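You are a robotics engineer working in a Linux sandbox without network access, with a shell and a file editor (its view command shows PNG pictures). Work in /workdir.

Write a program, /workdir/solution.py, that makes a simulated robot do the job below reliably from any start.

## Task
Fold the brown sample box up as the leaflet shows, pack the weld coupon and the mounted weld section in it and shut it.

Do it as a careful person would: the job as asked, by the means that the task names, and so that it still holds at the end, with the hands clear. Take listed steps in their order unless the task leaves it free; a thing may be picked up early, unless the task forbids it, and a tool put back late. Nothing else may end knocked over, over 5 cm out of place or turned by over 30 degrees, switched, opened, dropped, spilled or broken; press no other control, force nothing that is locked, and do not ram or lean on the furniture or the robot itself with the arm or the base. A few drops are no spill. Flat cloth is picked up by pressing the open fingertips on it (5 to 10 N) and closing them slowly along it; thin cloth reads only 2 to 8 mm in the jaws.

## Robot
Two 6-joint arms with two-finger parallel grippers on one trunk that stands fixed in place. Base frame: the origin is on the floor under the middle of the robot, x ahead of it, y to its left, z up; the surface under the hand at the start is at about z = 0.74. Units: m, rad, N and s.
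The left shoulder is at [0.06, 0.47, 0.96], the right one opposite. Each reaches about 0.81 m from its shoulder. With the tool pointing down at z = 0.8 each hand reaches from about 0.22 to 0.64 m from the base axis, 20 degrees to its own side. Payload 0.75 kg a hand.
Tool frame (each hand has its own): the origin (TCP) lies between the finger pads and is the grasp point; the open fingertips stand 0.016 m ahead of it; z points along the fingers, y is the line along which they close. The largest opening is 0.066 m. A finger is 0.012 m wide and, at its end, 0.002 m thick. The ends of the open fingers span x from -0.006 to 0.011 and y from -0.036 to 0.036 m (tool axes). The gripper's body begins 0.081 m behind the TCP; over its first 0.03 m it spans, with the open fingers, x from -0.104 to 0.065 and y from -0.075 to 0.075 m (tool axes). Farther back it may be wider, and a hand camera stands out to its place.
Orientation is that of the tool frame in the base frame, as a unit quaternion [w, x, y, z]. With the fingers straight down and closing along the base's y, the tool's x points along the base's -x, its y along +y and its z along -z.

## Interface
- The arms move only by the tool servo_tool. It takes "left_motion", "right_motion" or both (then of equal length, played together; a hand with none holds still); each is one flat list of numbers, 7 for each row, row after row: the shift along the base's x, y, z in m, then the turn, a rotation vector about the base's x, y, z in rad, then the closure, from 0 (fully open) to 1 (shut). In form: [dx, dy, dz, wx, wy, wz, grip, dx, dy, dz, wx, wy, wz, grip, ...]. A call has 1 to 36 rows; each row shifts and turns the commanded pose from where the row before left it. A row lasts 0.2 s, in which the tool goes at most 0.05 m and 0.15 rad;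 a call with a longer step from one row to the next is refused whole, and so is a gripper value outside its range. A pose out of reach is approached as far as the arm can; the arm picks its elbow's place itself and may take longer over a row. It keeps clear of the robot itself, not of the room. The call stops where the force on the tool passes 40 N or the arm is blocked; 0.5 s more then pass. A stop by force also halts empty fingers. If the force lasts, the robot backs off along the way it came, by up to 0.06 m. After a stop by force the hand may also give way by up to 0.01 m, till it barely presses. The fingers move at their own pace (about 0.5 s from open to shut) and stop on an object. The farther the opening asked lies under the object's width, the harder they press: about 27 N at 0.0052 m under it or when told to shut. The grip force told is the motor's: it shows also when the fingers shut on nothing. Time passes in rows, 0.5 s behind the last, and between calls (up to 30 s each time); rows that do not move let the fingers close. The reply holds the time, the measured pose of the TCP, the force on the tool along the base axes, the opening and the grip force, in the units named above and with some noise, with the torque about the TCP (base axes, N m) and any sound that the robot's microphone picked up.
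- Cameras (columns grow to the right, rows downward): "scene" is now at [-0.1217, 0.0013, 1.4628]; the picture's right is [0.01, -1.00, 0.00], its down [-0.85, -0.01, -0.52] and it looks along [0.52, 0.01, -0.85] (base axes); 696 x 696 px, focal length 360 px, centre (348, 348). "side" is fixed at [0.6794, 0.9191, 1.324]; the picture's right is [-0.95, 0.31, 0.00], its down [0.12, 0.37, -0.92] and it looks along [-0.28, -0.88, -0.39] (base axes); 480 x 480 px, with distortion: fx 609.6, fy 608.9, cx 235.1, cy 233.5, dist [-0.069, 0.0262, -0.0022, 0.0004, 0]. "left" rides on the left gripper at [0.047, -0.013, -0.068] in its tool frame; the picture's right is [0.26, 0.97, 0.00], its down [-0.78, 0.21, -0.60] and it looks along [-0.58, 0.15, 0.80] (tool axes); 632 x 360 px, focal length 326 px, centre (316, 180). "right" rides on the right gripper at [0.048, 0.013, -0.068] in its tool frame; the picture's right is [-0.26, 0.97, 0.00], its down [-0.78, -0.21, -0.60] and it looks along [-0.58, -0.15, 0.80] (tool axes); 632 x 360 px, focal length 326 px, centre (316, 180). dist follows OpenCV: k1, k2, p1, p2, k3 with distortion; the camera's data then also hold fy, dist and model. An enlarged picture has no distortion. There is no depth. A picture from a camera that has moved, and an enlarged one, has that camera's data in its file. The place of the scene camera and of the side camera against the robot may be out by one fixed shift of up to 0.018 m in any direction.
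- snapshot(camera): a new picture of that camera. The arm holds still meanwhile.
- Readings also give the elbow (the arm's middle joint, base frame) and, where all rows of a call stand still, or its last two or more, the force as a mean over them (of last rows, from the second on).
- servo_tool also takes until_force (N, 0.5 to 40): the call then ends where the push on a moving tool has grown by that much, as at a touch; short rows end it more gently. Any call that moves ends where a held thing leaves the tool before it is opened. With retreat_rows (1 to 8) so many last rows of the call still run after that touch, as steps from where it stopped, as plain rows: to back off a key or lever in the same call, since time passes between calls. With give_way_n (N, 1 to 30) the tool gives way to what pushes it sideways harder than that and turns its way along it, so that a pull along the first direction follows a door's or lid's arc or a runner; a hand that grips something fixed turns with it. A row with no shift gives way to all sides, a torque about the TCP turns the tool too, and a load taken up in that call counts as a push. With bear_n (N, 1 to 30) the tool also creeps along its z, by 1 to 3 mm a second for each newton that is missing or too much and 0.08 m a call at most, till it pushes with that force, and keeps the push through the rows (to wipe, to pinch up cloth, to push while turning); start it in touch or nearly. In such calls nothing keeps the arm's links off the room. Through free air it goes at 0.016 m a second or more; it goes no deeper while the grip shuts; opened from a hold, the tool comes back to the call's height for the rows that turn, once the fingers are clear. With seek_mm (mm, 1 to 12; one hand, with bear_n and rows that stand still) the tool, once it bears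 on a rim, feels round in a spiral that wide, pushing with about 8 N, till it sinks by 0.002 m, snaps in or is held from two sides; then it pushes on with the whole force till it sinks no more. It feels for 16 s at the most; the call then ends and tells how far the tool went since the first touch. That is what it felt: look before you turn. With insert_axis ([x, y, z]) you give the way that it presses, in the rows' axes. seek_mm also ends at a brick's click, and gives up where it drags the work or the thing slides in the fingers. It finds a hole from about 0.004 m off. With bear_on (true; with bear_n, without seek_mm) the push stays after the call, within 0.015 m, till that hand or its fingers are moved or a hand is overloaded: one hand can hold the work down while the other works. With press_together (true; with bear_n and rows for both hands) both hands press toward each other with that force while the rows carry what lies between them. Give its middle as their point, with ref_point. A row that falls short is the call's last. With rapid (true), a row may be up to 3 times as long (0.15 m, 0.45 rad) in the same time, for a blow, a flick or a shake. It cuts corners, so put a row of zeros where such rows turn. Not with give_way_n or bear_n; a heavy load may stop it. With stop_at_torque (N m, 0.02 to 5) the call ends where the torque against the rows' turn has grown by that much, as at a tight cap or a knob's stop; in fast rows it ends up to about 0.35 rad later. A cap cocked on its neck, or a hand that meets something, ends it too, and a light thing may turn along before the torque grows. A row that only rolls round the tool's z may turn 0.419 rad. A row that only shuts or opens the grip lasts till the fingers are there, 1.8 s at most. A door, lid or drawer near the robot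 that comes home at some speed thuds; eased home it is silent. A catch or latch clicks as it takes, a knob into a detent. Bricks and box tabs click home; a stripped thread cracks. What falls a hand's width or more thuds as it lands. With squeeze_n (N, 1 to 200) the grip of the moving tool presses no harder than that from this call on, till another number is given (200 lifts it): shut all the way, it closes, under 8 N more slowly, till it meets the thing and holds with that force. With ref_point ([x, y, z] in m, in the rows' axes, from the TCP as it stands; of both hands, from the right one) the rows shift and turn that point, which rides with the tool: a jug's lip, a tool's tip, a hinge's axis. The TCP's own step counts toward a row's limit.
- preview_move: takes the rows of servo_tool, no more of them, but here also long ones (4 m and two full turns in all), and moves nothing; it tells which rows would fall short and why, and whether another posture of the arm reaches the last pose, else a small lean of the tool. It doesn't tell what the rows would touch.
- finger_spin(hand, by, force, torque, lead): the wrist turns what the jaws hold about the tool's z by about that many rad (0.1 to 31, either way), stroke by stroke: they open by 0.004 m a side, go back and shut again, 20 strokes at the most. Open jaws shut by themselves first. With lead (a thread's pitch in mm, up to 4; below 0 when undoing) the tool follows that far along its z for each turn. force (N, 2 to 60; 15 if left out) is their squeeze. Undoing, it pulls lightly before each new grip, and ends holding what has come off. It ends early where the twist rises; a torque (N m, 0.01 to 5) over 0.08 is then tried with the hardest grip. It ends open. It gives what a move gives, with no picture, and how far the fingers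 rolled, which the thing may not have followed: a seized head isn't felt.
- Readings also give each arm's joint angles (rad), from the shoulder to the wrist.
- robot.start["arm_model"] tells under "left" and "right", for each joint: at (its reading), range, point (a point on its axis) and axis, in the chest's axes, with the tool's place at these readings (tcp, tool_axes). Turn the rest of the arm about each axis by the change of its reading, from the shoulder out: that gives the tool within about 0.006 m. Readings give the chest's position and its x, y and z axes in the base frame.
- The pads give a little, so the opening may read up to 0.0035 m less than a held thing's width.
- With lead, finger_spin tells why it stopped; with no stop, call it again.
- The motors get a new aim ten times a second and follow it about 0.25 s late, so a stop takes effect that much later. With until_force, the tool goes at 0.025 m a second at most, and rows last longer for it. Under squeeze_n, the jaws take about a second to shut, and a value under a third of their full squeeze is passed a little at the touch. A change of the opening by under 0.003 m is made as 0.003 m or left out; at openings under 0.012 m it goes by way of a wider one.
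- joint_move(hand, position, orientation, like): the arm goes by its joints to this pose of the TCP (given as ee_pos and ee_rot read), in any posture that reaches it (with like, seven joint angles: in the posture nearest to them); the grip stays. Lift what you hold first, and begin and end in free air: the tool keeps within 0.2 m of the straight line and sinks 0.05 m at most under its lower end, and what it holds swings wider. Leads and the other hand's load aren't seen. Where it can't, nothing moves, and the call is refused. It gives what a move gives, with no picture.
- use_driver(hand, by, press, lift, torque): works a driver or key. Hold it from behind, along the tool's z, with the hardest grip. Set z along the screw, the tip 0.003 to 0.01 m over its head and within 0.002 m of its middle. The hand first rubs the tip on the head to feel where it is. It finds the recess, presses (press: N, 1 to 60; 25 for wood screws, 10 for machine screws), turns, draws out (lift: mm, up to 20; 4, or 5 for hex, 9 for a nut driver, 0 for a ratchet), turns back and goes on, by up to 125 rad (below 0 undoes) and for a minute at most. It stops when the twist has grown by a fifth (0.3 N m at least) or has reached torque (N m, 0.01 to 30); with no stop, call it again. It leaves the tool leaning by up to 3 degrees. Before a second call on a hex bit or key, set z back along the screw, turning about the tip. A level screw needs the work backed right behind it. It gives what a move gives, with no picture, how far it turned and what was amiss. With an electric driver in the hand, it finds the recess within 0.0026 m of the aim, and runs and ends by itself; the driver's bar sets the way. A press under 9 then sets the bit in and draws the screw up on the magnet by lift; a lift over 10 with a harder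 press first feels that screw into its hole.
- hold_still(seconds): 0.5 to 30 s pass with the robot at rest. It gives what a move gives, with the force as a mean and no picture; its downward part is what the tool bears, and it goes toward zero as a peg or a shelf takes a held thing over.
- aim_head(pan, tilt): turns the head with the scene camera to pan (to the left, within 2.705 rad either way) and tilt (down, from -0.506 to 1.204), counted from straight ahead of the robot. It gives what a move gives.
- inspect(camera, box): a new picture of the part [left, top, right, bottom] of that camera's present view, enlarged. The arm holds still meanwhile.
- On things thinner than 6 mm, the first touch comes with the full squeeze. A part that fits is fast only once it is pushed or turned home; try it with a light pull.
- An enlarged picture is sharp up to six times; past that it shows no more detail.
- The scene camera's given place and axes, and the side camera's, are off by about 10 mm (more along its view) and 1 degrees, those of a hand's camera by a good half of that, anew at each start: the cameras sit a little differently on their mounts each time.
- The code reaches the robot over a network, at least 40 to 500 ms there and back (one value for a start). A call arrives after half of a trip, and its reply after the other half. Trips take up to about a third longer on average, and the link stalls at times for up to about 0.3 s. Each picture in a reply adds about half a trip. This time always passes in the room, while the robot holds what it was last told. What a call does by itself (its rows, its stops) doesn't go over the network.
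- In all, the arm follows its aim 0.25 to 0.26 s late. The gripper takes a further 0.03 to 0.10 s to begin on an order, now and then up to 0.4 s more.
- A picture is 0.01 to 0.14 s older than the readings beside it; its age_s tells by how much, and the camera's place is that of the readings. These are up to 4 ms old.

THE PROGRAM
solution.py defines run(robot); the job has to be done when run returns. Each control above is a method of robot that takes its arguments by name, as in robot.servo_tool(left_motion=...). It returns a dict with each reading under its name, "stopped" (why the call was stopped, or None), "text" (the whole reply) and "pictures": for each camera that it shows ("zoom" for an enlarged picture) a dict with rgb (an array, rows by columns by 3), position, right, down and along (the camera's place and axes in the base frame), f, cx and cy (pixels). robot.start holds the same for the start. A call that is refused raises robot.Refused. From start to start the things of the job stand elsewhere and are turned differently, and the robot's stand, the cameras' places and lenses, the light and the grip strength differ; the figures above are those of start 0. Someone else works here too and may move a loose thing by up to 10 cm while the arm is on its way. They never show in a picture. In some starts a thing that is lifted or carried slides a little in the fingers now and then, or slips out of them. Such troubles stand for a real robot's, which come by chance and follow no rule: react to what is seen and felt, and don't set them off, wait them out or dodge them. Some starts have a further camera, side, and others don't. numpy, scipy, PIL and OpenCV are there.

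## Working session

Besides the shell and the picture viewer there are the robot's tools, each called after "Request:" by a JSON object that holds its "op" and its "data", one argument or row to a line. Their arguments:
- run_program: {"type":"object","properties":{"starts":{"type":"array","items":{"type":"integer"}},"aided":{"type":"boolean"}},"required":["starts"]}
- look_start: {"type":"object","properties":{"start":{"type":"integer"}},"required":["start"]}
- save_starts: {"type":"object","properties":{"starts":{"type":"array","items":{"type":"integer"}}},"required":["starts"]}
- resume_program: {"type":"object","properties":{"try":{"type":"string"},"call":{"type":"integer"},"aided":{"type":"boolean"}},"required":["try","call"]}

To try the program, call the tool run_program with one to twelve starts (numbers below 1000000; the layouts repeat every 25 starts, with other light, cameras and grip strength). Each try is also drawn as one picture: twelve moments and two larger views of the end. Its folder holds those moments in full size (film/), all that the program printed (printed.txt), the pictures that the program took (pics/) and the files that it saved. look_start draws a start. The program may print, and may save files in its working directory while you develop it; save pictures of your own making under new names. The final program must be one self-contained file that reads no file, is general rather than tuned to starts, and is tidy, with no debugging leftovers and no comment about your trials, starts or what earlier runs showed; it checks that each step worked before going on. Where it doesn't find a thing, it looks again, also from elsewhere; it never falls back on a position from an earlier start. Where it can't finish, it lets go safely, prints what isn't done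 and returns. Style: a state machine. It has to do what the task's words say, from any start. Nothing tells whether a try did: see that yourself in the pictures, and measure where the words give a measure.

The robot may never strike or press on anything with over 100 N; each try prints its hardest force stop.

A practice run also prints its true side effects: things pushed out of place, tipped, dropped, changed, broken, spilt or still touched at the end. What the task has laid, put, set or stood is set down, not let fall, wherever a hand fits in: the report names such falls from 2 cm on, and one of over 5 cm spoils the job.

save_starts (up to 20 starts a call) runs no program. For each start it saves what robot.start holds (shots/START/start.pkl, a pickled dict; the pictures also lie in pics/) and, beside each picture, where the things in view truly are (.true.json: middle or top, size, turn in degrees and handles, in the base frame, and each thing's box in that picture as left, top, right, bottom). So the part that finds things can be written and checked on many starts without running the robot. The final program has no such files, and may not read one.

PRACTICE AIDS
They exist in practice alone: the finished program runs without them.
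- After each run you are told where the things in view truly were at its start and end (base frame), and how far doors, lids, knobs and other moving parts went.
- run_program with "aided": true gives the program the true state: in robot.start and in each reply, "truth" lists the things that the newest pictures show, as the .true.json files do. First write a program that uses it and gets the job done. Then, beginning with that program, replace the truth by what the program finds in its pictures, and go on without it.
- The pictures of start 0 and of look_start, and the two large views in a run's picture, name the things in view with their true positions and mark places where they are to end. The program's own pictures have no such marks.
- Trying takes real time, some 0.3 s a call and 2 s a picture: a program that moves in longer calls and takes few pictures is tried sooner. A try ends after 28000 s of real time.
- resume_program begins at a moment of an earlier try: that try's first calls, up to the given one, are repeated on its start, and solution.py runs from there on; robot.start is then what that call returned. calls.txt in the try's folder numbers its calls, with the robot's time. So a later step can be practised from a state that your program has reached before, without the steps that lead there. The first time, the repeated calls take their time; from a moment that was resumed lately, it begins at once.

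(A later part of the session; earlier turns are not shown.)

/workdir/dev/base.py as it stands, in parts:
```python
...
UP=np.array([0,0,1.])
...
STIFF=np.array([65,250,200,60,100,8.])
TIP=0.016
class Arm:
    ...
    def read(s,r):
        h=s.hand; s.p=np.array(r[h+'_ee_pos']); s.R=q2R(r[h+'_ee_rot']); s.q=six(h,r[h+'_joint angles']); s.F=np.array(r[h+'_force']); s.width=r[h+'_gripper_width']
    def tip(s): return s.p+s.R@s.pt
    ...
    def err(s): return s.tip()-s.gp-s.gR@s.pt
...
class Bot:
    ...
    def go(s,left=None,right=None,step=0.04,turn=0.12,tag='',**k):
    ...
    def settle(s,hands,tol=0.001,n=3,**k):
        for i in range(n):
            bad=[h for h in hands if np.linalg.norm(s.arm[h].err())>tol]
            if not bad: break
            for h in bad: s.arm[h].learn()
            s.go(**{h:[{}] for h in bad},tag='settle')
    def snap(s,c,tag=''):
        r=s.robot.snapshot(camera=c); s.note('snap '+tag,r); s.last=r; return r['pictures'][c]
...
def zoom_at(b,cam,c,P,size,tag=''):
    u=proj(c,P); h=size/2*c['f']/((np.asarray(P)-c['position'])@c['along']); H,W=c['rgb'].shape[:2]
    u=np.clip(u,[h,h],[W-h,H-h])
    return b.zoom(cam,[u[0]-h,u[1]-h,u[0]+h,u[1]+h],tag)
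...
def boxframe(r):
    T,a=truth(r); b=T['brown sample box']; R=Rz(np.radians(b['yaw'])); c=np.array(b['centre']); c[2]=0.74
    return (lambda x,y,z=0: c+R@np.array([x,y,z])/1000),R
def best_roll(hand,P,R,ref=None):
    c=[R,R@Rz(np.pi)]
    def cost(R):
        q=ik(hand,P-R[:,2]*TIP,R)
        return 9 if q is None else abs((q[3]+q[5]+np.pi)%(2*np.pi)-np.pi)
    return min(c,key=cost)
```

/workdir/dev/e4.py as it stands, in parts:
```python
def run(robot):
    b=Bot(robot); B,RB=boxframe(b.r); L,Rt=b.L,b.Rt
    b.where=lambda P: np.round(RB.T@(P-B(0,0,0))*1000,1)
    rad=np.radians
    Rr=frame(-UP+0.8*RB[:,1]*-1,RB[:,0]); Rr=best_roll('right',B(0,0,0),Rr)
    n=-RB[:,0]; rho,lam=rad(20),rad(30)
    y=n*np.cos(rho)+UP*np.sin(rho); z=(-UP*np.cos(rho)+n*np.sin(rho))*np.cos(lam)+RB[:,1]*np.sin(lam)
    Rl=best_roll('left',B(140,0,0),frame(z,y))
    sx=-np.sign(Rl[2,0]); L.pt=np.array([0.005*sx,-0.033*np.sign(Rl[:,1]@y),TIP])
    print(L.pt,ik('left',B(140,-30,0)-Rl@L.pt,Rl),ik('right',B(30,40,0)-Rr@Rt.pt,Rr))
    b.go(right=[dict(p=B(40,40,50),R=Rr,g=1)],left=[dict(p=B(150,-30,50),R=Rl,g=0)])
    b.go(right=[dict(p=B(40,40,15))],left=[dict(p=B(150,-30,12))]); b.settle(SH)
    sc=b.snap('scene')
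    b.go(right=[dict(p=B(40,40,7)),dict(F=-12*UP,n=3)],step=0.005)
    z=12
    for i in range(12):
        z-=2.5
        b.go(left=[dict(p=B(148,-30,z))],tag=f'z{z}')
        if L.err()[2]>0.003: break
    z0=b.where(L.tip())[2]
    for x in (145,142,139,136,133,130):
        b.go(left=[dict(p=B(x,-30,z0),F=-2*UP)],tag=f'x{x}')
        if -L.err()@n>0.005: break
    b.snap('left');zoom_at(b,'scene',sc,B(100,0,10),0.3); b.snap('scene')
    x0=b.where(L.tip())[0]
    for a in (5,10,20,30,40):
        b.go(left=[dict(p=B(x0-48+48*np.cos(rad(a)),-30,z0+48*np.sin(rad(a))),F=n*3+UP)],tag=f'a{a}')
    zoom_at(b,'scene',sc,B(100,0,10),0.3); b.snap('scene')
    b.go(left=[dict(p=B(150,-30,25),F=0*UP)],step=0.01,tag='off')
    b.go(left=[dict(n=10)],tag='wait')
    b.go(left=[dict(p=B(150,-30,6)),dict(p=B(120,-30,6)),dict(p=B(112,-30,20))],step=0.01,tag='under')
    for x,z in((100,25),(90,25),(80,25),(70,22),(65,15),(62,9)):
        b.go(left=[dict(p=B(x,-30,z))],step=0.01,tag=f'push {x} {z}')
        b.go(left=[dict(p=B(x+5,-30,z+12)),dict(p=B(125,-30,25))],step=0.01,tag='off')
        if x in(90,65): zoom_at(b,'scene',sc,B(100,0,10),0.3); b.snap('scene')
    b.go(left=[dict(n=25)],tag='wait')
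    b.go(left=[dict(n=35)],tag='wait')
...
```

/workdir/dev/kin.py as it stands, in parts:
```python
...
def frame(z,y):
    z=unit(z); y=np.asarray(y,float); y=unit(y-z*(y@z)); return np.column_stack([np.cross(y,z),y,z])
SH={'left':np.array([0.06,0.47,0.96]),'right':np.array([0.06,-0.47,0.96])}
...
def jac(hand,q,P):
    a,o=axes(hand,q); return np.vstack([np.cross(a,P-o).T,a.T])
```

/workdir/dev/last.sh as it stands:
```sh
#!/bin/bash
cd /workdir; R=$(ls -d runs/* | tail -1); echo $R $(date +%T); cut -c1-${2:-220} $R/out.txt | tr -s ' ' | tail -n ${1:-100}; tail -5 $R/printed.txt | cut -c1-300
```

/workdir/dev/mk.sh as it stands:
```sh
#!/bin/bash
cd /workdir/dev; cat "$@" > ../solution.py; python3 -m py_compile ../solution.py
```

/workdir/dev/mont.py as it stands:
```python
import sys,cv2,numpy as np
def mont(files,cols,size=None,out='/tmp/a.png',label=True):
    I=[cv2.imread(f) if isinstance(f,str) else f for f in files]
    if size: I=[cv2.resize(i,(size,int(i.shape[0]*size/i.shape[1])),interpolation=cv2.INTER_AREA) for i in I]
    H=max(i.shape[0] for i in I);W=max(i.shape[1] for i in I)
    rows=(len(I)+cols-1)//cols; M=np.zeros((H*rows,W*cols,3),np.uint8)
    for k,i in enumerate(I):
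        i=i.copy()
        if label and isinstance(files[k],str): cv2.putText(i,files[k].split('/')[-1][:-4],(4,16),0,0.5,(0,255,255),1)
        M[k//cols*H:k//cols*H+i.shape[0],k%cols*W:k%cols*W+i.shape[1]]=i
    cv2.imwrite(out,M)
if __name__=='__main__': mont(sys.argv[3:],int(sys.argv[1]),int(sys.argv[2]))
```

```bash
cd /workdir; dev/last.sh; R=$(ls -d runs/* | tail -1); python3 dev/mont.py 4 400 $(ls $R/pics/*zoom.png | sort )
```

```text
runs/008_start10 21:12:16
[ 0.005 -0.033 0.016] [-1.128 0.755 1.583 0.283 0.193 0.277] [ 0.552 0.675 1.87 1.266 0.592 -2.111]
1 l [153.8 -35.7 42.4] e[-3.8 5.7 -7.6] r1.3 F[-3 5 2] | r [44.8 43.2 49.8] e[-4.8 -3.2 -0.2] r2.0 F[-3 -2 2] box=(433, -84, 741, 180.0, 0) 
2 l [153.8 -35.3 5.5] e[-3.8 5.3 -6.5] r1.3 F[-1 4 1] | r [44.4 44.2 14.2] e[-4.4 -4.2 -0.8] r1.8 F[-3 -2 3] 
3 settle l [149. -33.5 9.1] e[ 1. 3.5 -2.9] r0.9 F[ 0 1 -2] | r [39.3 40.2 15.6] e[ 0.7 -0.2 0.6] r0.2 F[-2 -2 2] 
4 settle l [149. -27.8 12.4] e[ 1. -2.2 0.4] r0.7 F[ 1 -3 -3] 
5 settle l [150.5 -30.9 11.3] e[-0.5 0.9 -0.7] r0.5 F[ 2 -6 -4] | r [39.1 39.7 15.6] e[0.9 0.3 0.6] r0.3 F[3 1 0] 
7 r [38.9 39.5 11.3] e[1.1 0.5 4.3] r0.5 F[-3 -6 25] box=(433, -83, 741, 180.0, 0) 
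8 z9.5 l [150.3 -28.3 12.2] e[-2.3 -1.7 2.7] r0.6 F[0 2 2] box=(434, -83, 741, 180.0, 0) 
9 z7.0 l [148.8 -29.3 9.4] e[-0.8 -0.7 2.4] r0.5 F[0 2 2] 
10 z4.5 l [150.3 -31. 4.7] e[-2.3 1. 0.2] r0.4 F[-3 5 2] 
11 z2.0 l [149.6 -30.9 3.7] e[-1.6 0.9 1.7] r0.3 F[-2 5 2] 
12 z-0.5 l [149.4 -30.8 1.4] e[-1.4 0.8 1.9] r0.3 F[-2 5 2] 
13 z-3.0 l [148.9 -29.9 0.9] e[-0.9 -0.1 3.9] r0.3 F[-3 7 7] 
14 x145 l [148.7 -29.7 0.8] e[-3.7 -0.3 -0.1] r0.5 F[-3 2 2] 
15 x142 l [148.8 -29.6 0.8] e[-6.8 -0.4 -0.1] r0.6 F[-2 3 4] 
19 a5 l [135.8 -34.5 7.2] e[12.8 4.5 2.2] r1.3 F[ 2 -6 -5] 
20 a10 l [135.9 -34.4 10.8] e[12.2 4.4 1.6] r1.5 F[ 2 -5 -3] 
21 a20 l [137. -35. 17.4] e[8.9 5. 0.1] r0.9 F[ 1 -2 -4] 
22 a30 l [132.7 -34. 25.3] e[9.6 4. 0.4] r1.2 F[ 0 0 -3] 
23 a40 l [128.5 -34.1 32.6] e[9. 4.1 0.9] r1.2 F[-1 0 -3] 
26 off l [152.3 -28.9 26.6] e[-2.3 -1.1 1.6] r0.6 F[ 1 -4 -1] 
27 wait l [152.2 -30.4 25.7] e[-2.2 0.4 0.7] r0.2 F[-1 2 1] 
28 under l [115.3 -32.5 16.8] e[-3.3 2.5 -3.2] r0.7 F[-1 0 -3] 
29 push 100 25 l [102.3 -30.1 26.1] e[-2.3 0.1 1.1] r0.6 F[-2 3 0] 
30 off l [126.3 -29. 24.2] e[-1.3 -1. -0.8] r0.2 F[ 3 -6 -3] 
31 push 90 25 l [ 92.7 -31.1 24.4] e[-2.7 1.1 -0.6] r0.4 F[-4 5 2] 
32 off l [126.2 -29.7 24. ] e[-1.2 -0.3 -1. ] r0.1 F[ 3 -6 -3] 
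35 push 80 25 l [ 83.2 -31.5 24.4] e[-3.2 1.5 -0.6] r0.7 F[-4 6 2] 
36 off l [126.8 -28.7 23.9] e[-1.8 -1.3 -1.1] r0.4 F[ 2 -5 -4] 
37 push 70 22 l [ 73.7 -31.8 21.3] e[-3.7 1.8 -0.7] r0.7 F[-4 6 2] 
38 off l [126.1 -29.5 24.6] e[-1.1 -0.5 -0.4] r0.3 F[ 3 -7 -3] 
39 push 65 15 l [ 67.7 -31.9 14.3] e[-2.7 1.9 -0.7] r0.5 F[-5 4 1] 
40 off l [127.2 -30.1 24.9] e[-2.2 0.1 -0.1] r0.3 F[ 4 -6 -3] 
43 push 62 9 l [ 65.4 -31.7 8.2] e[-3.4 1.7 -0.8] r0.8 F[-4 5 2] 
44 off l [126.9 -30. 24.2] e[-1.9 -0. -0.8] r0.2 F[ 3 -8 -3] 
45 wait l [127.5 -29.7 25.4] e[-2.5 -0.3 0.4] r0.3 F[ 3 -4 -3] 
46 wait l [126.8 -30.8 26.5] e[-1.8 0.8 1.5] r0.4 F[ 0 0 -2] 
47 wait l [126. -28.8 27.2] e[-1. -1.2 2.2] r0.4 F[0 0 1] 
48 l [151.7 -30.2 80.4] e[-1.7 0.2 0.4] r0.2 F[ 3 -5 -3] | r [43.6 40.4 57.1] e[-3.6 -0.4 -2.9] r1.0 F[ 4 1 -3] box=(432, -85, 741, -180.0, 0) 
```

View /tmp/a.png

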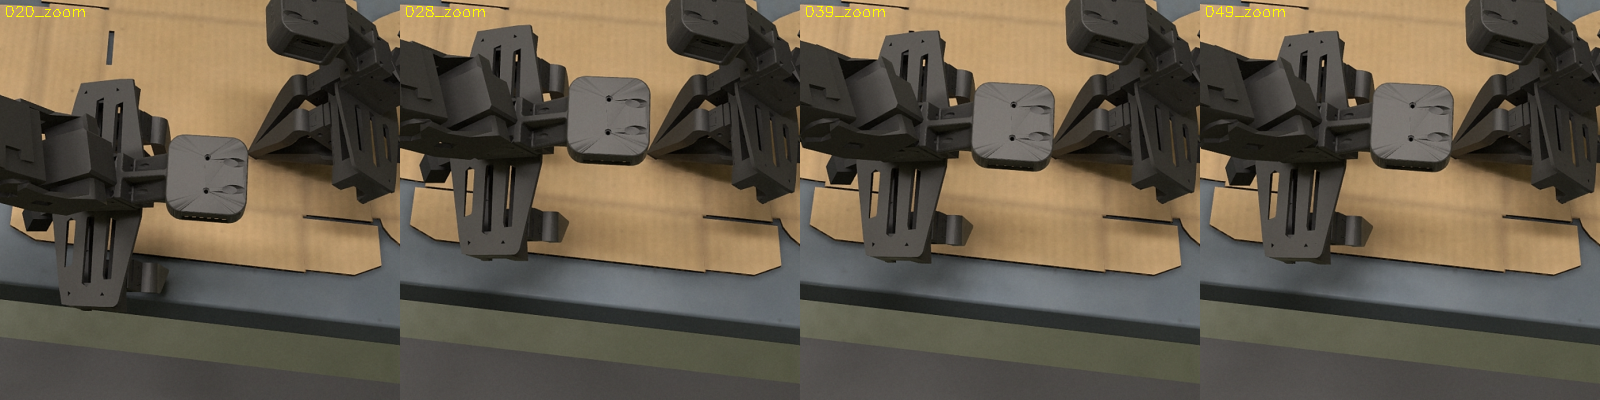

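```bash
cd /workdir/dev; cat >> base.py <<'E'
rad=np.radians
def compliance(A):
    J=jac(A.hand,A.q,A.tip())[:3]; return J@np.diag(1/STIFF)@J.T
def touch(b,A,P,hi=0.012):
    h=A.hand; P=np.array(P,float); z=P[2]+hi
    for i in range(14):
        z0=A.tip()[2]; z-=0.003; b.go(**{h:[dict(p=[P[0],P[1],z])]},tag='touch')
        if i and z0-A.tip()[2]<0.001 and A.err()[2]>0.003: break
    return A.tip()
def slide(b,A,n,lat,push=5,tries=8):
    h=A.hand; t=np.cross(UP,n); z0=A.tip()[2]; still=0
    for i in range(tries):
        P=A.tip(); C=compliance(A); f=push*min(1,0.4+0.3*i)
        fz=min(-1.0,(-0.0015-(C@n)[2]*f)/C[2,2])
        G=P+0.002*n+t*((lat-P)@t)*0.5; G[2]=z0
        b.go(**{h:[dict(p=G,F=f*n+fz*UP,n=2)]},tag='slide')
        if i>=2 and (A.tip()-P)@n<0.0007: break
    return A.tip()
E
python3 - <<'E'
s=open('e4.py').read()
a=s.index("    z=12\n"); c=s.index("    b.snap('left')")
s=s[:a]+"    P=touch(b,L,B(149,-30,0)); z0=b.where(P)[2]\n    slide(b,L,n,P)\n"+s[c:]
s=s.replace("F=n*3+UP","F=n*4+UP").replace("(5,10,20,30,40)","(0,3,6,10,20,30,40)").replace("    rad=np.radians\n","").replace("F=-12*UP","F=-8*UP").replace("b.snap('scene')\n    x0","sd=b.snap('side');b.snap('scene')\n    x0")
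s=s.replace("B(100,0,10),0.3); b.snap('scene')","B(100,0,10),0.3); zoom_at(b,'side',sd,B(100,0,10),0.3); b.snap('scene')")
open('e4.py','w').write(s)
E
./mk.sh kin.py base.py e4.py
```

```text
(no output)
```

Request:
{"op": "run_program", "data": {
  "starts": [10],
  "aided": true
}}

```text
start 10: the program ran to its end; ended at 89 s after 55 calls; force stops 0; side effects: none; picture: runs/009_start10/film.png
truly, at the start (base frame, m): brown sample box middle [0.433, -0.084, 0.741], turned 180.0 degrees; weld coupon middle [0.434, 0.28, 0.749], turned 43.0 degrees; brown sample box inside top [0.433, -0.085, 0.743], turned 180.0 degrees; mounted weld section middle [0.581, 0.296, 0.749], turned -99.0 degrees; brown sample box right side middle [0.317, -0.084, 0.741], turned to 0.0 degrees (shut 90.0, open 0.0); brown sample box right back ear middle [0.318, -0.189, 0.741], turned to 0.0 degrees (shut 90.0, open 0.0); brown sample box right front ear middle [0.318, 0.024, 0.741], turned to -0.0 degrees (shut 90.0, open 0.0); brown sample box back wall middle [0.433, -0.19, 0.741], turned to -0.0 degrees (shut 90.0, open 0.0); brown sample box front wall middle [0.433, 0.022, 0.741], turned to -0.0 degrees (shut 90.0, open 0.0); brown sample box wall top middle [0.433, 0.049, 0.741], turned to -0.0 degrees (shut 90.0, open 0.0); brown sample box inner wall middle [0.433, 0.076, 0.741], turned to 0.0 degrees (shut 90.0, open 0.0); brown sample box right lid wing middle [0.328, -0.293, 0.741], turned to 0.0 degrees (shut 90.0, open 0.0); brown sample box left side middle [0.549, -0.084, 0.741], turned to 0.0 degrees (shut 90.0, open 0.0); brown sample box lid middle [0.433, -0.29, 0.741], turned to 0.0 degrees (shut 90.0, open 0.0); brown sample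 box left back ear middle [0.549, -0.189, 0.741], turned to 0.0 degrees (shut 90.0, open 0.0); brown sample box left front ear middle [0.549, 0.024, 0.741], turned to -0.0 degrees (shut 90.0, open 0.0)
truly, at the end (base frame, m): brown sample box middle [0.432, -0.084, 0.741], turned 180.0 degrees; weld coupon middle [0.434, 0.28, 0.749], turned 43.0 degrees; brown sample box inside top [0.432, -0.086, 0.743], turned 180.0 degrees; mounted weld section middle [0.581, 0.296, 0.749], turned -99.0 degrees; brown sample box back wall middle [0.432, -0.19, 0.741], turned to 0.0 degrees (shut 90.0, open 0.0); brown sample box right side middle [0.317, -0.084, 0.742], turned to 1.3 degrees (shut 90.0, open 0.0); brown sample box right back ear middle [0.317, -0.189, 0.742], turned to 0.1 degrees (shut 90.0, open 0.0); brown sample box right front ear middle [0.317, 0.023, 0.742], turned to -0.0 degrees (shut 90.0, open 0.0); brown sample box front wall middle [0.433, 0.021, 0.742], turned to 0.1 degrees (shut 90.0, open 0.0); brown sample box lid middle [0.432, -0.291, 0.742], turned to -0.0 degrees (shut 90.0, open 0.0); brown sample box left side middle [0.548, -0.085, 0.742], turned to 0.0 degrees (shut 90.0, open 0.0); brown sample box right lid wing middle [0.327, -0.294, 0.742], turned to 0.0 degrees (shut 90.0, open 0.0); brown sample box left back ear middle [0.548, -0.19, 0.742], turned to 0.1 degrees (shut 90.0, open 0.0); brown sample box wall top middle [0.433, 0.049, 0.742], turned to 0.0 degrees (shut 90.0, open 0.0); brown sample box inner wall middle [0.433, 0.076, 0.742], turned to 0.0 degrees (shut 90.0, open 0.0); brown sample box left lid wing middle [0.538, -0.294, 0.741], turned to -0.0 degrees (shut 90.0, open 0.0)
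truly, parts that move: brown sample box right side turns from 90 (shut) to 0 (open) degrees: 0 at the start, 0 to 2.1 on the way, 1.3 at the end; brown sample box right back ear turns from 90 (shut) to 0 (open) degrees: 0 at the start, 0 to 0.1 on the way, 0.1 at the end; brown sample box right front ear turns from 90 (shut) to 0 (open) degrees: -0 at the start, -0 to -0 on the way, -0 at the end; brown sample box back wall turns from 90 (shut) to 0 (open) degrees: -0 at the start, -0 to 0.1 on the way, 0 at the end; brown sample box front wall turns from 90 (shut) to 0 (open) degrees: -0 at the start, -0 to 0.1 on the way, 0.1 at the end; brown sample box wall top turns from 90 (shut) to 0 (open) degrees: -0 at the start, -0 to -0 on the way, 0 at the end; brown sample box inner wall turns from 90 (shut) to 0 (open) degrees: 0 at the start, 0 to 0 on the way, 0 at the end; brown sample box right lid wing turns from 90 (shut) to 0 (open) degrees: 0 at the start, 0 to 0 on the way, 0 at the end
```

```bash
cd /workdir; dev/last.sh | tail -n +8; R=$(ls -d runs/* | tail -1); python3 dev/mont.py 4 400 $(ls $R/pics/*zoom.png | sort )
```

```text
7 r [38.7 39. 11.4] e[1.3 1. 4.4] r0.7 F[-2 -4 20] box=(434, -83, 741, 180.0, 0) 
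8 touch l [151.2 -29.4 10.7] e[-2.2 -0.6 1.7] r0.4 F[-1 1 2] 
9 touch l [151.2 -30. 7. ] e[-2.2 -0. 1. ] r0.3 F[-1 5 2] 
10 touch l [149.7 -29.6 4.5] e[-0.7 -0.4 1.5] r0.2 F[-2 4 2] 
11 touch l [149.4 -29.8 2.9] e[-0.4 -0.2 2.9] r0.3 F[-2 3 2] 
12 touch l [149.4 -29.3 0.7] e[-0.4 -0.7 3.7] r0.4 F[-2 5 5] 
13 touch l [148.9 -28.3 0.8] e[ 0.1 -1.7 6.8] r0.6 F[-3 8 9] 
14 slide l [146.5 -30.7 0.7] e[ 0.4 2.5 -0.1] r0.6 F[-4 1 0] 
15 slide l [137.8 -33.5 1.6] e[6.7 4. 0.9] r0.4 F[-4 4 1] 
16 slide l [137.5 -32.6 0.6] e[-1.7 1.8 -0.1] r0.3 F[-8 7 4] 
21 a0 l [137.2 -32.8 0.8] e[ 0.3 2.8 -0. ] r0.5 F[-7 7 3] 
22 a3 l [137. -32.7 0.9] e[ 0.5 2.7 -2.4] r0.6 F[-5 4 0] 
23 a6 l [137.1 -32.5 2.5] e[ 0.1 2.5 -3.4] r0.9 F[-3 0 -4] Rs=2.1 
24 a10 l [120.2 -35.2 11.7] e[16.6 5.2 2.6] r1.6 F[ 2 -4 -4] Rs=1.5 
25 a20 l [121. -35.1 18.3] e[13.6 5.1 1. ] r1.4 F[ 2 -6 -3] 
26 a30 l [117.6 -36.3 25.3] e[13.5 6.3 0.5] r1.4 F[ 0 -1 -4] 
27 a40 l [112.7 -36. 31.9] e[13.6 6. 0.2] r1.4 F[ 0 -1 -3] 
31 off l [151.1 -28.8 24.4] e[-1.1 -1.2 -0.6] r0.3 F[ 3 -6 -3] 
32 wait l [152.1 -31.2 23.8] e[-2.1 1.2 -1.2] r0.5 F[ 2 -4 -3] 
33 under l [115.4 -31.9 15.7] e[-3.4 1.9 -4.3] r1.0 F[ 0 1 -3] 
34 push 100 25 l [103.5 -31.8 22.4] e[-3.5 1.8 -2.6] r0.9 F[-1 2 -2] 
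35 off l [127. -29.3 23.5] e[-2. -0.7 -1.5] r0.3 F[ 3 -5 -2] 
36 push 90 25 l [ 92.5 -31.6 23.9] e[-2.5 1.6 -1.1] r0.7 F[-4 6 1] 
37 off l [126.5 -29.2 23.8] e[-1.5 -0.8 -1.2] r0.3 F[ 3 -6 -4] 
41 push 80 25 l [ 82.4 -31.5 24.5] e[-2.4 1.5 -0.5] r0.5 F[-4 5 2] 
42 off l [126.3 -29. 24.2] e[-1.3 -1. -0.8] r0.3 F[ 3 -7 -3] 
43 push 70 22 l [ 73.6 -31.8 20.9] e[-3.6 1.8 -1.1] r0.7 F[-3 6 2] 
44 off l [128.2 -29.3 24.5] e[-3.2 -0.7 -0.5] r0.4 F[ 3 -6 -2] 
45 push 65 15 l [ 68.1 -31.9 14.2] e[-3.1 1.9 -0.8] r0.5 F[-4 6 1] 
46 off l [127.5 -29.2 23.3] e[-2.5 -0.8 -1.7] r0.5 F[ 4 -6 -3] 
50 push 62 9 l [ 65.7 -32. 8.2] e[-3.7 2. -0.8] r0.8 F[-3 5 2] 
51 off l [127.1 -29.5 24.8] e[-2.1 -0.5 -0.2] r0.3 F[ 2 -7 -4] 
52 wait l [127. -29.7 26.1] e[-2. -0.3 1.1] r0.2 F[ 1 -4 -3] box=(435, -83, 741, 180.0, 0) 
53 wait l [126.6 -30.3 26.1] e[-1.6 0.3 1.1] r0.2 F[ 0 -1 -1] 
54 wait l [126.3 -31.3 25.5] e[-1.3 1.3 0.5] r0.7 F[-1 3 1] box=(435, -82, 741, 180.0, 0) 
55 l [151.3 -29.6 79. ] e[-1.3 -0.4 -1. ] r0.3 F[ 3 -6 -4] | r [42.2 40. 57.5] e[-2.2 -0. -2.5] r0.7 F[ 2 1 -5] box=(432, -84, 741, 180.0, 0) 
```

View /tmp/a.png

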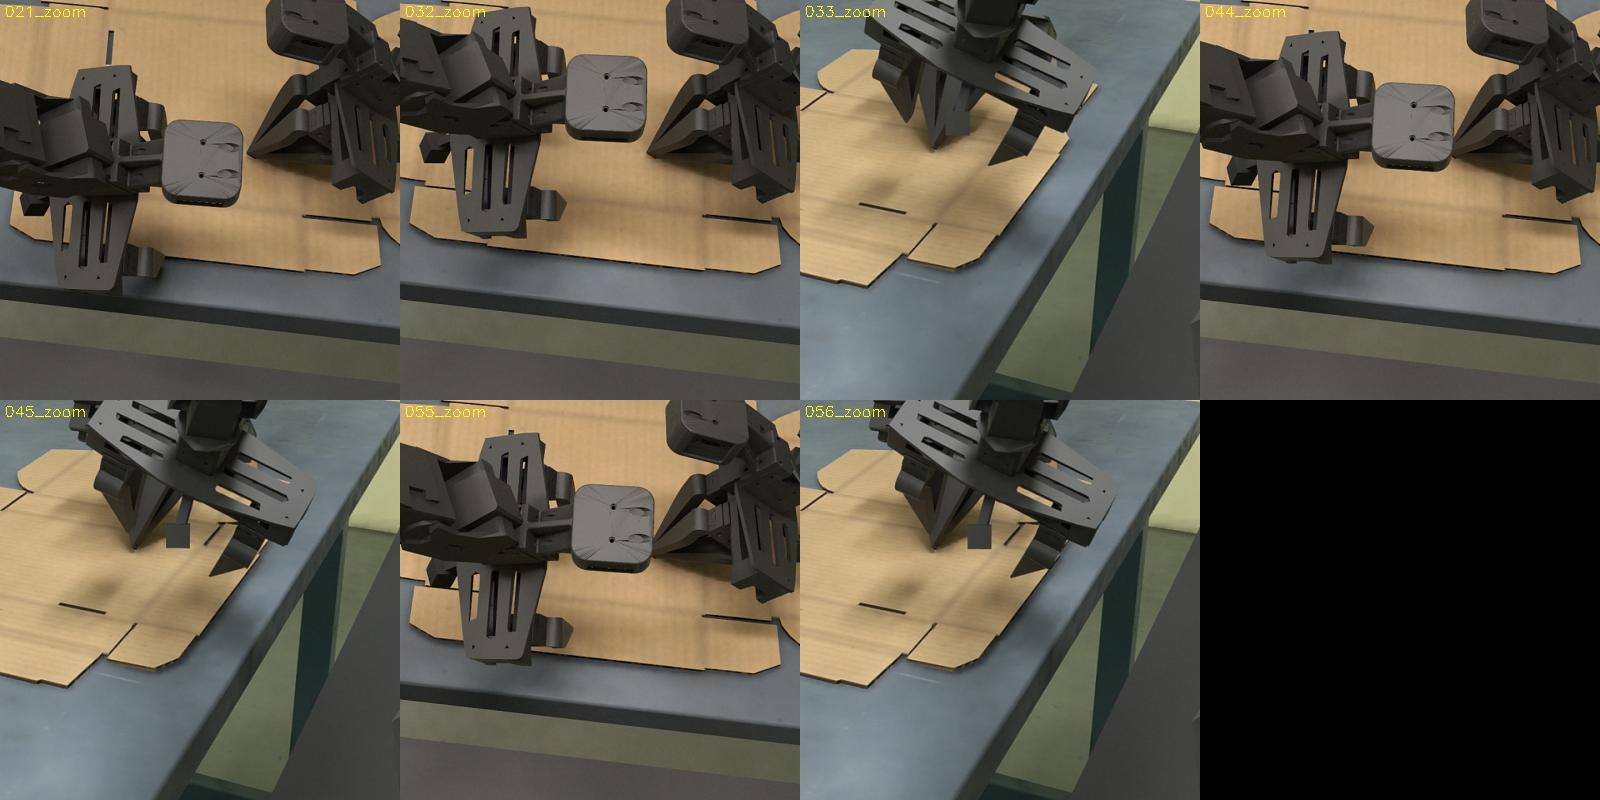

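```bash
cd /workdir/dev; python3 - <<'E'
s=open('e4.py').read()
a=s.index("    b.snap('left')"); c=s.index("    b.go(left=[dict(p=B(150,-30,25)")
s=s[:a]+"""    sd=b.snap('side');b.snap('scene')
    for k in range(2):
        P=L.tip()
        b.go(left=[dict(p=P,F=n*6),dict(p=P+0.004*UP,F=n*6+2*UP,n=2)],tag='nudge')
        b.go(left=[dict(p=L.tip(),F=0*UP),dict(p=L.tip()-0.004*n,F=0*UP),dict(p=P-0.004*n,F=-2*UP,n=2)],tag='back')
        slide(b,L,n,P)
        b.snap('left'); b.snap('scene')
    x0=b.where(L.tip())[0]
    for a in (5,10,20,30,40):
        b.go(left=[dict(p=B(x0-48+48*np.cos(rad(a)),-30,z0+48*np.sin(rad(a))),F=n*2+UP)],tag=f'a{a}')
    zoom_at(b,'scene',sc,B(100,0,10),0.3); b.snap('scene')
"""+s[c:]
open('e4.py','w').write(s)
E
./mk.sh kin.py base.py e4.py
```

```text
(no output)
```

Request:
{"op": "run_program", "data": {
  "starts": [10],
  "aided": true
}}

```text
start 10: the program ran to its end; ended at 102 s after 64 calls; force stops 0; side effects: none; picture: runs/010_start10/film.png
truly, at the start (base frame, m): brown sample box middle [0.433, -0.084, 0.741], turned 180.0 degrees; weld coupon middle [0.434, 0.28, 0.749], turned 43.0 degrees; brown sample box inside top [0.433, -0.085, 0.743], turned 180.0 degrees; mounted weld section middle [0.581, 0.296, 0.749], turned -99.0 degrees; brown sample box right side middle [0.317, -0.084, 0.741], turned to 0.0 degrees (shut 90.0, open 0.0); brown sample box right back ear middle [0.318, -0.189, 0.741], turned to 0.0 degrees (shut 90.0, open 0.0); brown sample box right front ear middle [0.318, 0.024, 0.741], turned to -0.0 degrees (shut 90.0, open 0.0); brown sample box back wall middle [0.433, -0.19, 0.741], turned to -0.0 degrees (shut 90.0, open 0.0); brown sample box front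 wall middle [0.433, 0.022, 0.741], turned to -0.0 degrees (shut 90.0, open 0.0); brown sample box wall top middle [0.433, 0.049, 0.741], turned to -0.0 degrees (shut 90.0, open 0.0); brown sample box inner wall middle [0.433, 0.076, 0.741], turned to 0.0 degrees (shut 90.0, open 0.0); brown sample box right lid wing middle [0.328, -0.293, 0.741], turned to 0.0 degrees (shut 90.0, open 0.0); brown sample box left side middle [0.549, -0.084, 0.741], turned to 0.0 degrees (shut 90.0, open 0.0); brown sample box lid middle [0.433, -0.29, 0.741], turned to 0.0 degrees (shut 90.0, open 0.0); brown sample box left back ear middle [0.549, -0.189, 0.741], turned to 0.0 degrees (shut 90.0, open 0.0); brown sample box left front ear middle [0.549, 0.024, 0.741], turned to -0.0 degrees (shut 90.0, open 0.0)
truly, at the end (base frame, m): brown sample box middle [0.434, -0.087, 0.741], turned 179.0 degrees; weld coupon middle [0.434, 0.28, 0.749], turned 43.0 degrees; brown sample box inside top [0.434, -0.088, 0.743], turned 179.0 degrees; mounted weld section middle [0.581, 0.296, 0.749], turned -99.0 degrees; brown sample box back wall middle [0.432, -0.192, 0.741], turned to -0.0 degrees (shut 90.0, open 0.0); brown sample box right side middle [0.319, -0.084, 0.742], turned to 0.9 degrees (shut 90.0, open 0.0); brown sample box right back ear middle [0.317, -0.189, 0.742], turned to 0.1 degrees (shut 90.0, open 0.0); brown sample box right front ear middle [0.322, 0.024, 0.742], turned to -0.0 degrees (shut 90.0, open 0.0); brown sample box front wall middle [0.437, 0.019, 0.742], turned to 0.1 degrees (shut 90.0, open 0.0); brown sample box lid middle [0.43, -0.293, 0.742], turned to 0.0 degrees (shut 90.0, open 0.0); brown sample box left side middle [0.55, -0.089, 0.742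], turned to 0.0 degrees (shut 90.0, open 0.0); brown sample box right lid wing middle [0.324, -0.293, 0.742], turned to 0.0 degrees (shut 90.0, open 0.0); brown sample box left back ear middle [0.547, -0.195, 0.742], turned to 0.1 degrees (shut 90.0, open 0.0); brown sample box wall top middle [0.438, 0.047, 0.742], turned to 0.0 degrees (shut 90.0, open 0.0); brown sample box inner wall middle [0.438, 0.073, 0.742], turned to 0.0 degrees (shut 90.0, open 0.0); brown sample box left front ear middle [0.553, 0.018, 0.742], turned to -0.0 degrees (shut 90.0, open 0.0)
truly, parts that move: brown sample box right side turns from 90 (shut) to 0 (open) degrees: 0 at the start, 0 to 5.2 on the way, 0.9 at the end; brown sample box right back ear turns from 90 (shut) to 0 (open) degrees: 0 at the start, 0 to 0.1 on the way, 0.1 at the end; brown sample box right front ear turns from 90 (shut) to 0 (open) degrees: -0 at the start, -0 to -0 on the way, -0 at the end; brown sample box back wall turns from 90 (shut) to 0 (open) degrees: -0 at the start, -0 to 0.1 on the way, -0 at the end; brown sample box front wall turns from 90 (shut) to 0 (open) degrees: -0 at the start, -0 to 0.1 on the way, 0.1 at the end; brown sample box wall top turns from 90 (shut) to 0 (open) degrees: -0 at the start, -0 to -0 on the way, 0 at the end; brown sample box inner wall turns from 90 (shut) to 0 (open) degrees: 0 at the start, 0 to 0 on the way, 0 at the end; brown sample box right lid wing turns from 90 (shut) to 0 (open) degrees: 0 at the start, 0 to 0 on the way, 0 at the end
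```

```bash
cd /workdir; dev/last.sh | tail -n +14
```

```text
13 touch l [148.9 -28.3 0.8] e[ 0.1 -1.7 6.8] r0.6 F[-3 8 9] 
14 slide l [146.5 -30.7 0.7] e[ 0.4 2.5 -0.1] r0.6 F[-4 1 0] 
15 slide l [137.8 -33.5 1.6] e[6.7 4. 0.9] r0.4 F[-4 4 1] 
16 slide l [137.5 -32.6 0.6] e[-1.7 1.8 -0.1] r0.3 F[-8 7 4] 
19 nudge l [136.9 -33.1 3.9] e[ 0.6 0.5 -0.7] r0.9 F[-4 -3 -6] Rs=3.9 box=(435, -83, 741, 180.0, 0) 
20 back l [143. -32.9 0.8] e[-1.5 0.3 0.2] r0.5 F[-1 0 4] Rs=1.4 box=(435, -83, 741, 179.0, 0) 
21 slide l [142.5 -33.5 0.9] e[-1.5 0.7 0.1] r0.4 F[-2 3 2] 
22 slide l [135.4 -36. 0.9] e[5.1 3. 0.1] r0.5 F[-5 4 2] box=(436, -83, 741, 179.0, 0) 
23 slide l [135.5 -35.8 0.9] e[-2.1 1.4 0. ] r0.4 F[-8 5 4] 
26 nudge l [134.2 -36.4 4. ] e[ 1.3 0.7 -0.8] r0.6 F[-2 -4 -6] Rs=5.2 box=(437, -84, 741, 179.0, 0) 
27 back l [140.7 -36.6 0.9] e[-1.3 0.8 0. ] r0.2 F[ 1 -1 1] Rs=1.0 
28 slide l [134.1 -40.2 1. ] e[4.7 4. 0.1] r0.8 F[-2 2 2] 
29 slide l [133.9 -39.9 0.8] e[-1.8 2. -0.1] r0.4 F[-6 6 4] 
30 slide l [133.4 -39.6 0.8] e[-1.5 1.7 -0.1] r0.2 F[-10 8 7] box=(437, -84, 741, 178.0, 0) 
33 a5 l [128.1 -32.9 6. ] e[5.1 2.9 1. ] r0.7 F[-3 5 1] box=(437, -85, 741, 178.0, 0) 
34 a10 l [128.7 -32.6 8.7] e[ 4. 2.6 -0.4] r0.7 F[ 0 -1 -4] 
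35 a20 l [126.4 -32.1 16.2] e[ 4.1 2.1 -1. ] r0.6 F[ 1 -1 -4] 
36 a30 l [121.6 -32.3 24.1] e[ 5.4 2.3 -0.7] r0.7 F[ 0 -1 -4] 
37 a40 l [117.3 -32.2 31.3] e[ 4.9 2.2 -0.3] r0.6 F[-1 0 -3] 
40 off l [151. -28. 23.6] e[-1. -2. -1.4] r0.2 F[ 3 -7 -4] 
41 wait l [152.2 -29.7 23.9] e[-2.2 -0.3 -1.1] r0.1 F[ 1 -2 -3] 
42 under l [115.2 -31.7 15.6] e[-3.2 1.7 -4.4] r0.8 F[ 0 -1 -4] 
43 push 100 25 l [102. -31.4 23.2] e[-2. 1.4 -1.8] r0.9 F[-1 2 0] 
44 off l [126.8 -29.6 23.2] e[-1.8 -0.4 -1.8] r0.4 F[ 3 -5 -3] 
45 push 90 25 l [ 93.4 -31.7 23.6] e[-3.4 1.7 -1.4] r0.6 F[-4 5 1] 
46 off l [126.9 -29.5 23.1] e[-1.9 -0.5 -1.9] r0.3 F[ 4 -6 -3] 
50 push 80 25 l [ 82.6 -31.8 24.6] e[-2.6 1.8 -0.4] r0.6 F[-3 6 1] 
51 off l [126.6 -29.6 23.3] e[-1.6 -0.4 -1.7] r0.2 F[ 3 -6 -4] 
52 push 70 22 l [ 72.8 -31.4 20.7] e[-2.8 1.4 -1.3] r0.7 F[-4 6 0] 
53 off l [127.6 -29.1 23.5] e[-2.6 -0.9 -1.5] r0.2 F[ 3 -6 -4] 
54 push 65 15 l [ 68.1 -31.8 13.8] e[-3.1 1.8 -1.2] r0.8 F[-4 5 2] 
55 off l [126.4 -30.1 24. ] e[-1.4 0.1 -1. ] r0.3 F[ 3 -5 -2] 
59 push 62 9 l [ 66.2 -32.8 7.8] e[-4.2 2.8 -1.2] r0.9 F[-5 5 2] 
60 off l [126.9 -29.4 24.4] e[-1.9 -0.6 -0.6] r0.2 F[ 4 -6 -3] 
61 wait l [126.8 -29.3 25.5] e[-1.8 -0.7 0.5] r0.3 F[ 2 -4 -3] box=(437, -84, 741, 178.0, 0) 
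62 wait l [126.8 -30.1 26.3] e[-1.8 0.1 1.3] r0.3 F[ 1 -4 -1] 
63 wait l [126.7 -30.2 26.4] e[-1.7 0.2 1.4] r0.2 F[-1 0 0] 
64 l [151.5 -29. 79.3] e[-1.5 -1. -0.7] r0.4 F[ 2 -7 -3] | r [42.6 39.4 58.6] e[-2.6 0.6 -1.4] r0.5 F[ 3 1 -4] box=(434, -87, 741, 179.0, 0) 
```

```bash
cd /workdir/dev; python3 - <<'E'
s=open('e4.py').read()
a=s.index("    for k in range(2):"); c=s.index("    b.go(left=[dict(p=B(150,-30,25)")
s=s[:a]+"""    P=L.tip(); H=P+n*0.048
    def arc(a,f=5,ft=2):
        r=-n*np.cos(rad(a))+UP*np.sin(rad(a)); t=n*np.sin(rad(a))+UP*np.cos(rad(a))
        return dict(p=H+r*0.048,F=-r*f+t*ft)
    b.go(left=[arc(0,6,0),arc(2,6),arc(5,6),arc(10,6)],tag='lift')
    for a in (20,30,40):
        b.go(left=[arc(a-5),arc(a)],tag=f'a{a}')
    zoom_at(b,'scene',sc,B(100,0,10),0.3); b.snap('scene')
    b.go(left=[dict(p=B(140,-30,35),F=0*UP)],step=0.01,tag='off')
"""+s[c:]
s=s.replace("F=-8*UP","F=-12*UP").replace("B(40,40,","B(30,20,")
open('e4.py','w').write(s)
E
./mk.sh kin.py base.py e4.py
```

```text
(no output)
```

Request:
{"op": "run_program", "data": {
  "starts": [10],
  "aided": true
}}

```text
start 10: the program ran to its end; ended at 87 s after 50 calls; force stops 0; side effects: none; picture: runs/011_start10/film.png
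truly, at the start (base frame, m): brown sample box middle [0.433, -0.084, 0.741], turned 180.0 degrees; weld coupon middle [0.434, 0.28, 0.749], turned 43.0 degrees; brown sample box inside top [0.433, -0.085, 0.743], turned 180.0 degrees; mounted weld section middle [0.581, 0.296, 0.749], turned -99.0 degrees; brown sample box right side middle [0.317, -0.084, 0.741], turned to 0.0 degrees (shut 90.0, open 0.0); brown sample box right back ear middle [0.318, -0.189, 0.741], turned to 0.0 degrees (shut 90.0, open 0.0); brown sample box right front ear middle [0.318, 0.024, 0.741], turned to -0.0 degrees (shut 90.0, open 0.0); brown sample box back wall middle [0.433, -0.19, 0.741], turned to -0.0 degrees (shut 90.0, open 0.0); brown sample box front wall middle [0.433, 0.022, 0.741], turned to -0.0 degrees (shut 90.0, open 0.0); brown sample box wall top middle [0.433, 0.049, 0.741], turned to -0.0 degrees (shut 90.0, open 0.0); brown sample box inner wall middle [0.433, 0.076, 0.741], turned to 0.0 degrees (shut 90.0, open 0.0); brown sample box right lid wing middle [0.328, -0.293, 0.741], turned to 0.0 degrees (shut 90.0, open 0.0); brown sample box left side middle [0.549, -0.084, 0.741], turned to 0.0 degrees (shut 90.0, open 0.0); brown sample box lid middle [0.433, -0.29, 0.741], turned to 0.0 degrees (shut 90.0, open 0.0); brown sample box left back ear middle [0.549, -0.189, 0.741], turned to 0.0 degrees (shut 90.0, open 0.0); brown sample box left front ear middle [0.549, 0.024, 0.741], turned to -0.0 degrees (shut 90.0, open 0.0)
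truly, at the end (base frame, m): brown sample box middle [0.432, -0.086, 0.741], turned -180.0 degrees; weld coupon middle [0.434, 0.28, 0.749], turned 43.0 degrees; brown sample box inside top [0.432, -0.088, 0.743], turned -180.0 degrees; mounted weld section middle [0.581, 0.296, 0.749], turned -99.0 degrees; brown sample box right side middle [0.316, -0.086, 0.742], turned to 0.7 degrees (shut 90.0, open 0.0); brown sample box back wall middle [0.432, -0.192, 0.742], turned to 0.0 degrees (shut 90.0, open 0.0); brown sample box right back ear middle [0.317, -0.191, 0.742], turned to 0.1 degrees (shut 90.0, open 0.0); brown sample box right front ear middle [0.317, 0.021, 0.742], turned to -0.0 degrees (shut 90.0, open 0.0); brown sample box front wall middle [0.432, 0.02, 0.742], turned to 0.0 degrees (shut 90.0, open 0.0); brown sample box left side middle [0.548, -0.086, 0.742], turned to 0.0 degrees (shut 90.0, open 0.0); brown sample box wall top middle [0.432, 0.047, 0.742], turned to -0.0 degrees (shut 90.0, open 0.0); brown sample box left back ear middle [0.548, -0.191, 0.742], turned to 0.1 degrees (shut 90.0, open 0.0); brown sample box lid middle [0.432, -0.292, 0.742], turned to -0.0 degrees (shut 90.0, open 0.0); brown sample box inner wall middle [0.432, 0.074, 0.742], turned to -0.0 degrees (shut 90.0, open 0.0); brown sample box right lid wing middle [0.327, -0.295, 0.742], turned to 0.0 degrees (shut 90.0, open 0.0); brown sample box left front ear middle [0.548, 0.021, 0.742], turned to -0.0 degrees (shut 90.0, open 0.0)
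truly, parts that move: brown sample box right side turns from 90 (shut) to 0 (open) degrees: 0 at the start, 0 to 0.8 on the way, 0.7 at the end; brown sample box right back ear turns from 90 (shut) to 0 (open) degrees: 0 at the start, 0 to 0.1 on the way, 0.1 at the end; brown sample box right front ear turns from 90 (shut) to 0 (open) degrees: -0 at the start, -0 to -0 on the way, -0 at the end; brown sample box back wall turns from 90 (shut) to 0 (open) degrees: -0 at the start, -0 to 0.1 on the way, 0 at the end; brown sample box front wall turns from 90 (shut) to 0 (open) degrees: -0 at the start, -0 to -0 on the way, 0 at the end; brown sample box wall top turns from 90 (shut) to 0 (open) degrees: -0 at the start, -0 to -0 on the way, -0 at the end; brown sample box inner wall turns from 90 (shut) to 0 (open) degrees: 0 at the start, 0 to 0 on the way, -0 at the end; brown sample box right lid wing turns from 90 (shut) to 0 (open) degrees: 0 at the start, 0 to 0 on the way, 0 at the end
```

```bash
cd /workdir; dev/last.sh | tail -n +14
```

```text
13 touch l [149.6 -28.7 0.8] e[-0.6 -1.3 6.8] r0.7 F[-4 9 9] 
14 slide l [139.9 -33.7 0.9] e[7.7 5. 0.1] r0.5 F[ 1 0 -2] 
15 slide l [137.8 -34.8 0.8] e[0.1 3.6 0. ] r0.3 F[-6 6 4] 
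16 slide l [137.9 -34.7 0.7] e[-2.1 2.9 -0. ] r0.7 F[-8 6 5] 
19 lift l [109.4 -46. 12.3] e[27.7 11.2 3.2] r2.5 F[ 1 -2 -4] Rs=0.8 box=(435, -84, 741, 180.0, 0) 
20 a20 l [114.6 -44.6 17.3] e[20.4 9.9 0.1] r2.0 F[ 0 0 -4] 
21 a30 l [111.8 -44.6 23.5] e[19.6 9.9 -1.2] r1.8 F[ 0 0 -3] 
22 a40 l [108.2 -45.8 28.2] e[18.5 11. -3.4] r1.5 F[ 0 0 -4] 
25 off l [142.5 -28.2 34.8] e[-2.5 -1.8 -0.2] r0.3 F[ 3 -7 -3] 
26 off l [150.5 -27.7 29.2] e[-0.5 -2.3 4.2] r0.7 F[ 0 -2 2] 
27 wait l [151.3 -29.9 26.8] e[-1.3 -0.1 1.8] r0.4 F[ 0 -1 1] 
28 under l [115.9 -31.5 16.7] e[-3.9 1.5 -3.3] r0.7 F[ 0 0 -5] 
29 push 100 25 l [102.7 -30.1 25.2] e[-2.7 0.1 0.2] r0.4 F[-1 3 -1] 
30 off l [126.6 -28.4 25.4] e[-1.6 -1.6 0.4] r0.6 F[ 3 -5 -3] 
31 push 90 25 l [ 92.3 -30.4 25.7] e[-2.3 0.4 0.7] r0.6 F[-4 5 2] 
32 off l [126.3 -28.3 24.3] e[-1.3 -1.7 -0.7] r0.4 F[ 4 -7 -3] 
36 push 80 25 l [ 82.4 -30.8 25.5] e[-2.4 0.8 0.5] r0.5 F[-3 5 1] 
37 off l [125.7 -28.2 25.6] e[-0.7 -1.8 0.6] r0.3 F[ 4 -6 -2] 
38 push 70 22 l [ 73.5 -30.5 22.6] e[-3.5 0.5 0.6] r0.4 F[-4 5 2] 
39 off l [126.9 -28.6 26.1] e[-1.9 -1.4 1.1] r0.2 F[ 2 -7 -4] 
40 push 65 15 l [ 68.2 -31.1 15.4] e[-3.2 1.1 0.4] r0.5 F[-3 5 1] 
41 off l [127. -28.7 25.3] e[-2. -1.3 0.3] r0.3 F[ 3 -6 -3] 
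45 push 62 9 l [ 65.2 -31.3 9. ] e[-3.2 1.3 0. ] r0.4 F[-4 4 2] 
46 off l [127.4 -28.6 25.6] e[-2.4 -1.4 0.6] r0.5 F[ 4 -7 -4] 
47 wait l [127.4 -29.6 26. ] e[-2.4 -0.4 1. ] r0.3 F[ 2 -2 -3] 
48 wait l [127.1 -29.6 27.2] e[-2.1 -0.4 2.2] r0.3 F[ 2 -3 -2] 
49 wait l [126.1 -28.7 27.4] e[-1.1 -1.3 2.4] r0.8 F[0 1 1] 
50 l [151.8 -29.1 80.3] e[-1.8 -0.9 0.3] r0.4 F[ 3 -7 -4] | r [33.1 20.8 57.6] e[-3.1 -0.8 -2.4] r0.9 F[ 1 1 -4] box=(432, -86, 741, -180.0, 0) 
```

```bash
cd /workdir/dev; cat > e5.py <<'E'
def run(robot):
    b=Bot(robot); B,RB=boxframe(b.r); L,Rt=b.L,b.Rt
    b.where=lambda P: np.round(RB.T@(P-B(0,0,0))*1000,1)
    Rr=frame(-UP+0.8*RB[:,1]*-1,RB[:,0]); Rr=best_roll('right',B(0,0,0),Rr)
    n=RB[:,1]; rho=rad(45)
    y=n*np.cos(rho)+UP*np.sin(rho); z=(-UP*np.cos(rho)+n*np.sin(rho))
    Rl=best_roll('left',B(112,-140,0),frame(z,y))
    L.pt=np.array([0.002,-0.033*np.sign(Rl[:,1]@y),TIP])
    b.go(right=[dict(p=B(70,20,50),R=Rr,g=1)],left=[dict(p=B(112,-148,50),R=Rl,g=0)])
    b.go(right=[dict(p=B(70,20,15))],left=[dict(p=B(112,-148,12))]); b.settle(SH)
    sc=b.snap('scene');sd=b.snap('side');b.snap('scene')
    def pic(): zoom_at(b,'scene',sc,B(100,-70,10),0.25); b.snap('scene')
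    b.go(right=[dict(p=B(70,20,7)),dict(F=-10*UP,n=3)],step=0.005)
    P=touch(b,L,B(112,-146,0)); z0=b.where(P)[2]
    slide(b,L,n,P,push=4)
    P=L.tip(); H=P+n*0.059
    def arc(a,f=4,ft=1):
        r=-n*np.cos(rad(a))+UP*np.sin(rad(a)); t=n*np.sin(rad(a))+UP*np.cos(rad(a))
        return dict(p=H+r*0.059,F=-r*f+t*ft)
    b.go(left=[arc(0,4,0),arc(2),arc(5)],tag='lift')
    for a in (10,20,30,40):
        b.go(left=[arc(a-3),arc(a)],tag=f'a{a}')
    pic()
    b.go(left=[dict(p=B(112,-140,38),F=0*UP)],step=0.01,tag='off')
    b.go(left=[dict(p=B(120,-150,20)),dict(p=B(120,-150,z0+2))],step=0.01,tag='down'); b.settle(['left'])
    for yy in (-120,-100,-90,-80):
        b.go(left=[dict(p=B(122,yy,z0+2))],step=0.01,tag='under')
    pic()
    for a in (15,30,45):
        b.go(left=[dict(p=B(91.5+32*np.cos(rad(a)),-75,z0+2+32*np.sin(rad(a))))],step=0.01,tag=f'side {a}')
    pic()
    b.go(left=[dict(p=B(150,-75,25))],step=0.01,tag='off')
    rho,lam=rad(15),rad(30); n=-RB[:,0]
    y=n*np.cos(rho)+UP*np.sin(rho); z=(-UP*np.cos(rho)+n*np.sin(rho))*np.cos(lam)+RB[:,1]*np.sin(lam)
    b.go(left=[dict(p=B(150,-75,80))],tag='up')
    Rl=best_roll('left',B(140,0,0),frame(z,y)); L.pt=np.array([0.002,-0.033*np.sign(Rl[:,1]@y),TIP])
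    b.go(left=[dict(p=B(150,-40,80),R=Rl),dict(p=B(150,-40,8))],tag='turn'); b.settle(['left'])
    b.go(left=[dict(p=B(125,-40,8)),dict(p=B(112,-40,20))],step=0.01,tag='under')
    for x,z in((100,25),(90,25),(80,25),(70,22),(65,15),(62,9)):
        b.go(left=[dict(p=B(x,-40,z))],step=0.01,tag=f'push {x} {z}')
        b.go(left=[dict(p=B(x+5,-40,z+12)),dict(p=B(125,-40,25))],step=0.01,tag='off')
        if x in(90,65): pic()
    b.go(left=[dict(n=35)],tag='wait')
    b.go(left=[dict(n=35)],tag='wait')
    b.go(right=[dict(p=B(40,40,60),F=0*UP)],left=[dict(p=B(150,-30,80))])
E
./mk.sh kin.py base.py e5.py
```

```text
(no output)
```

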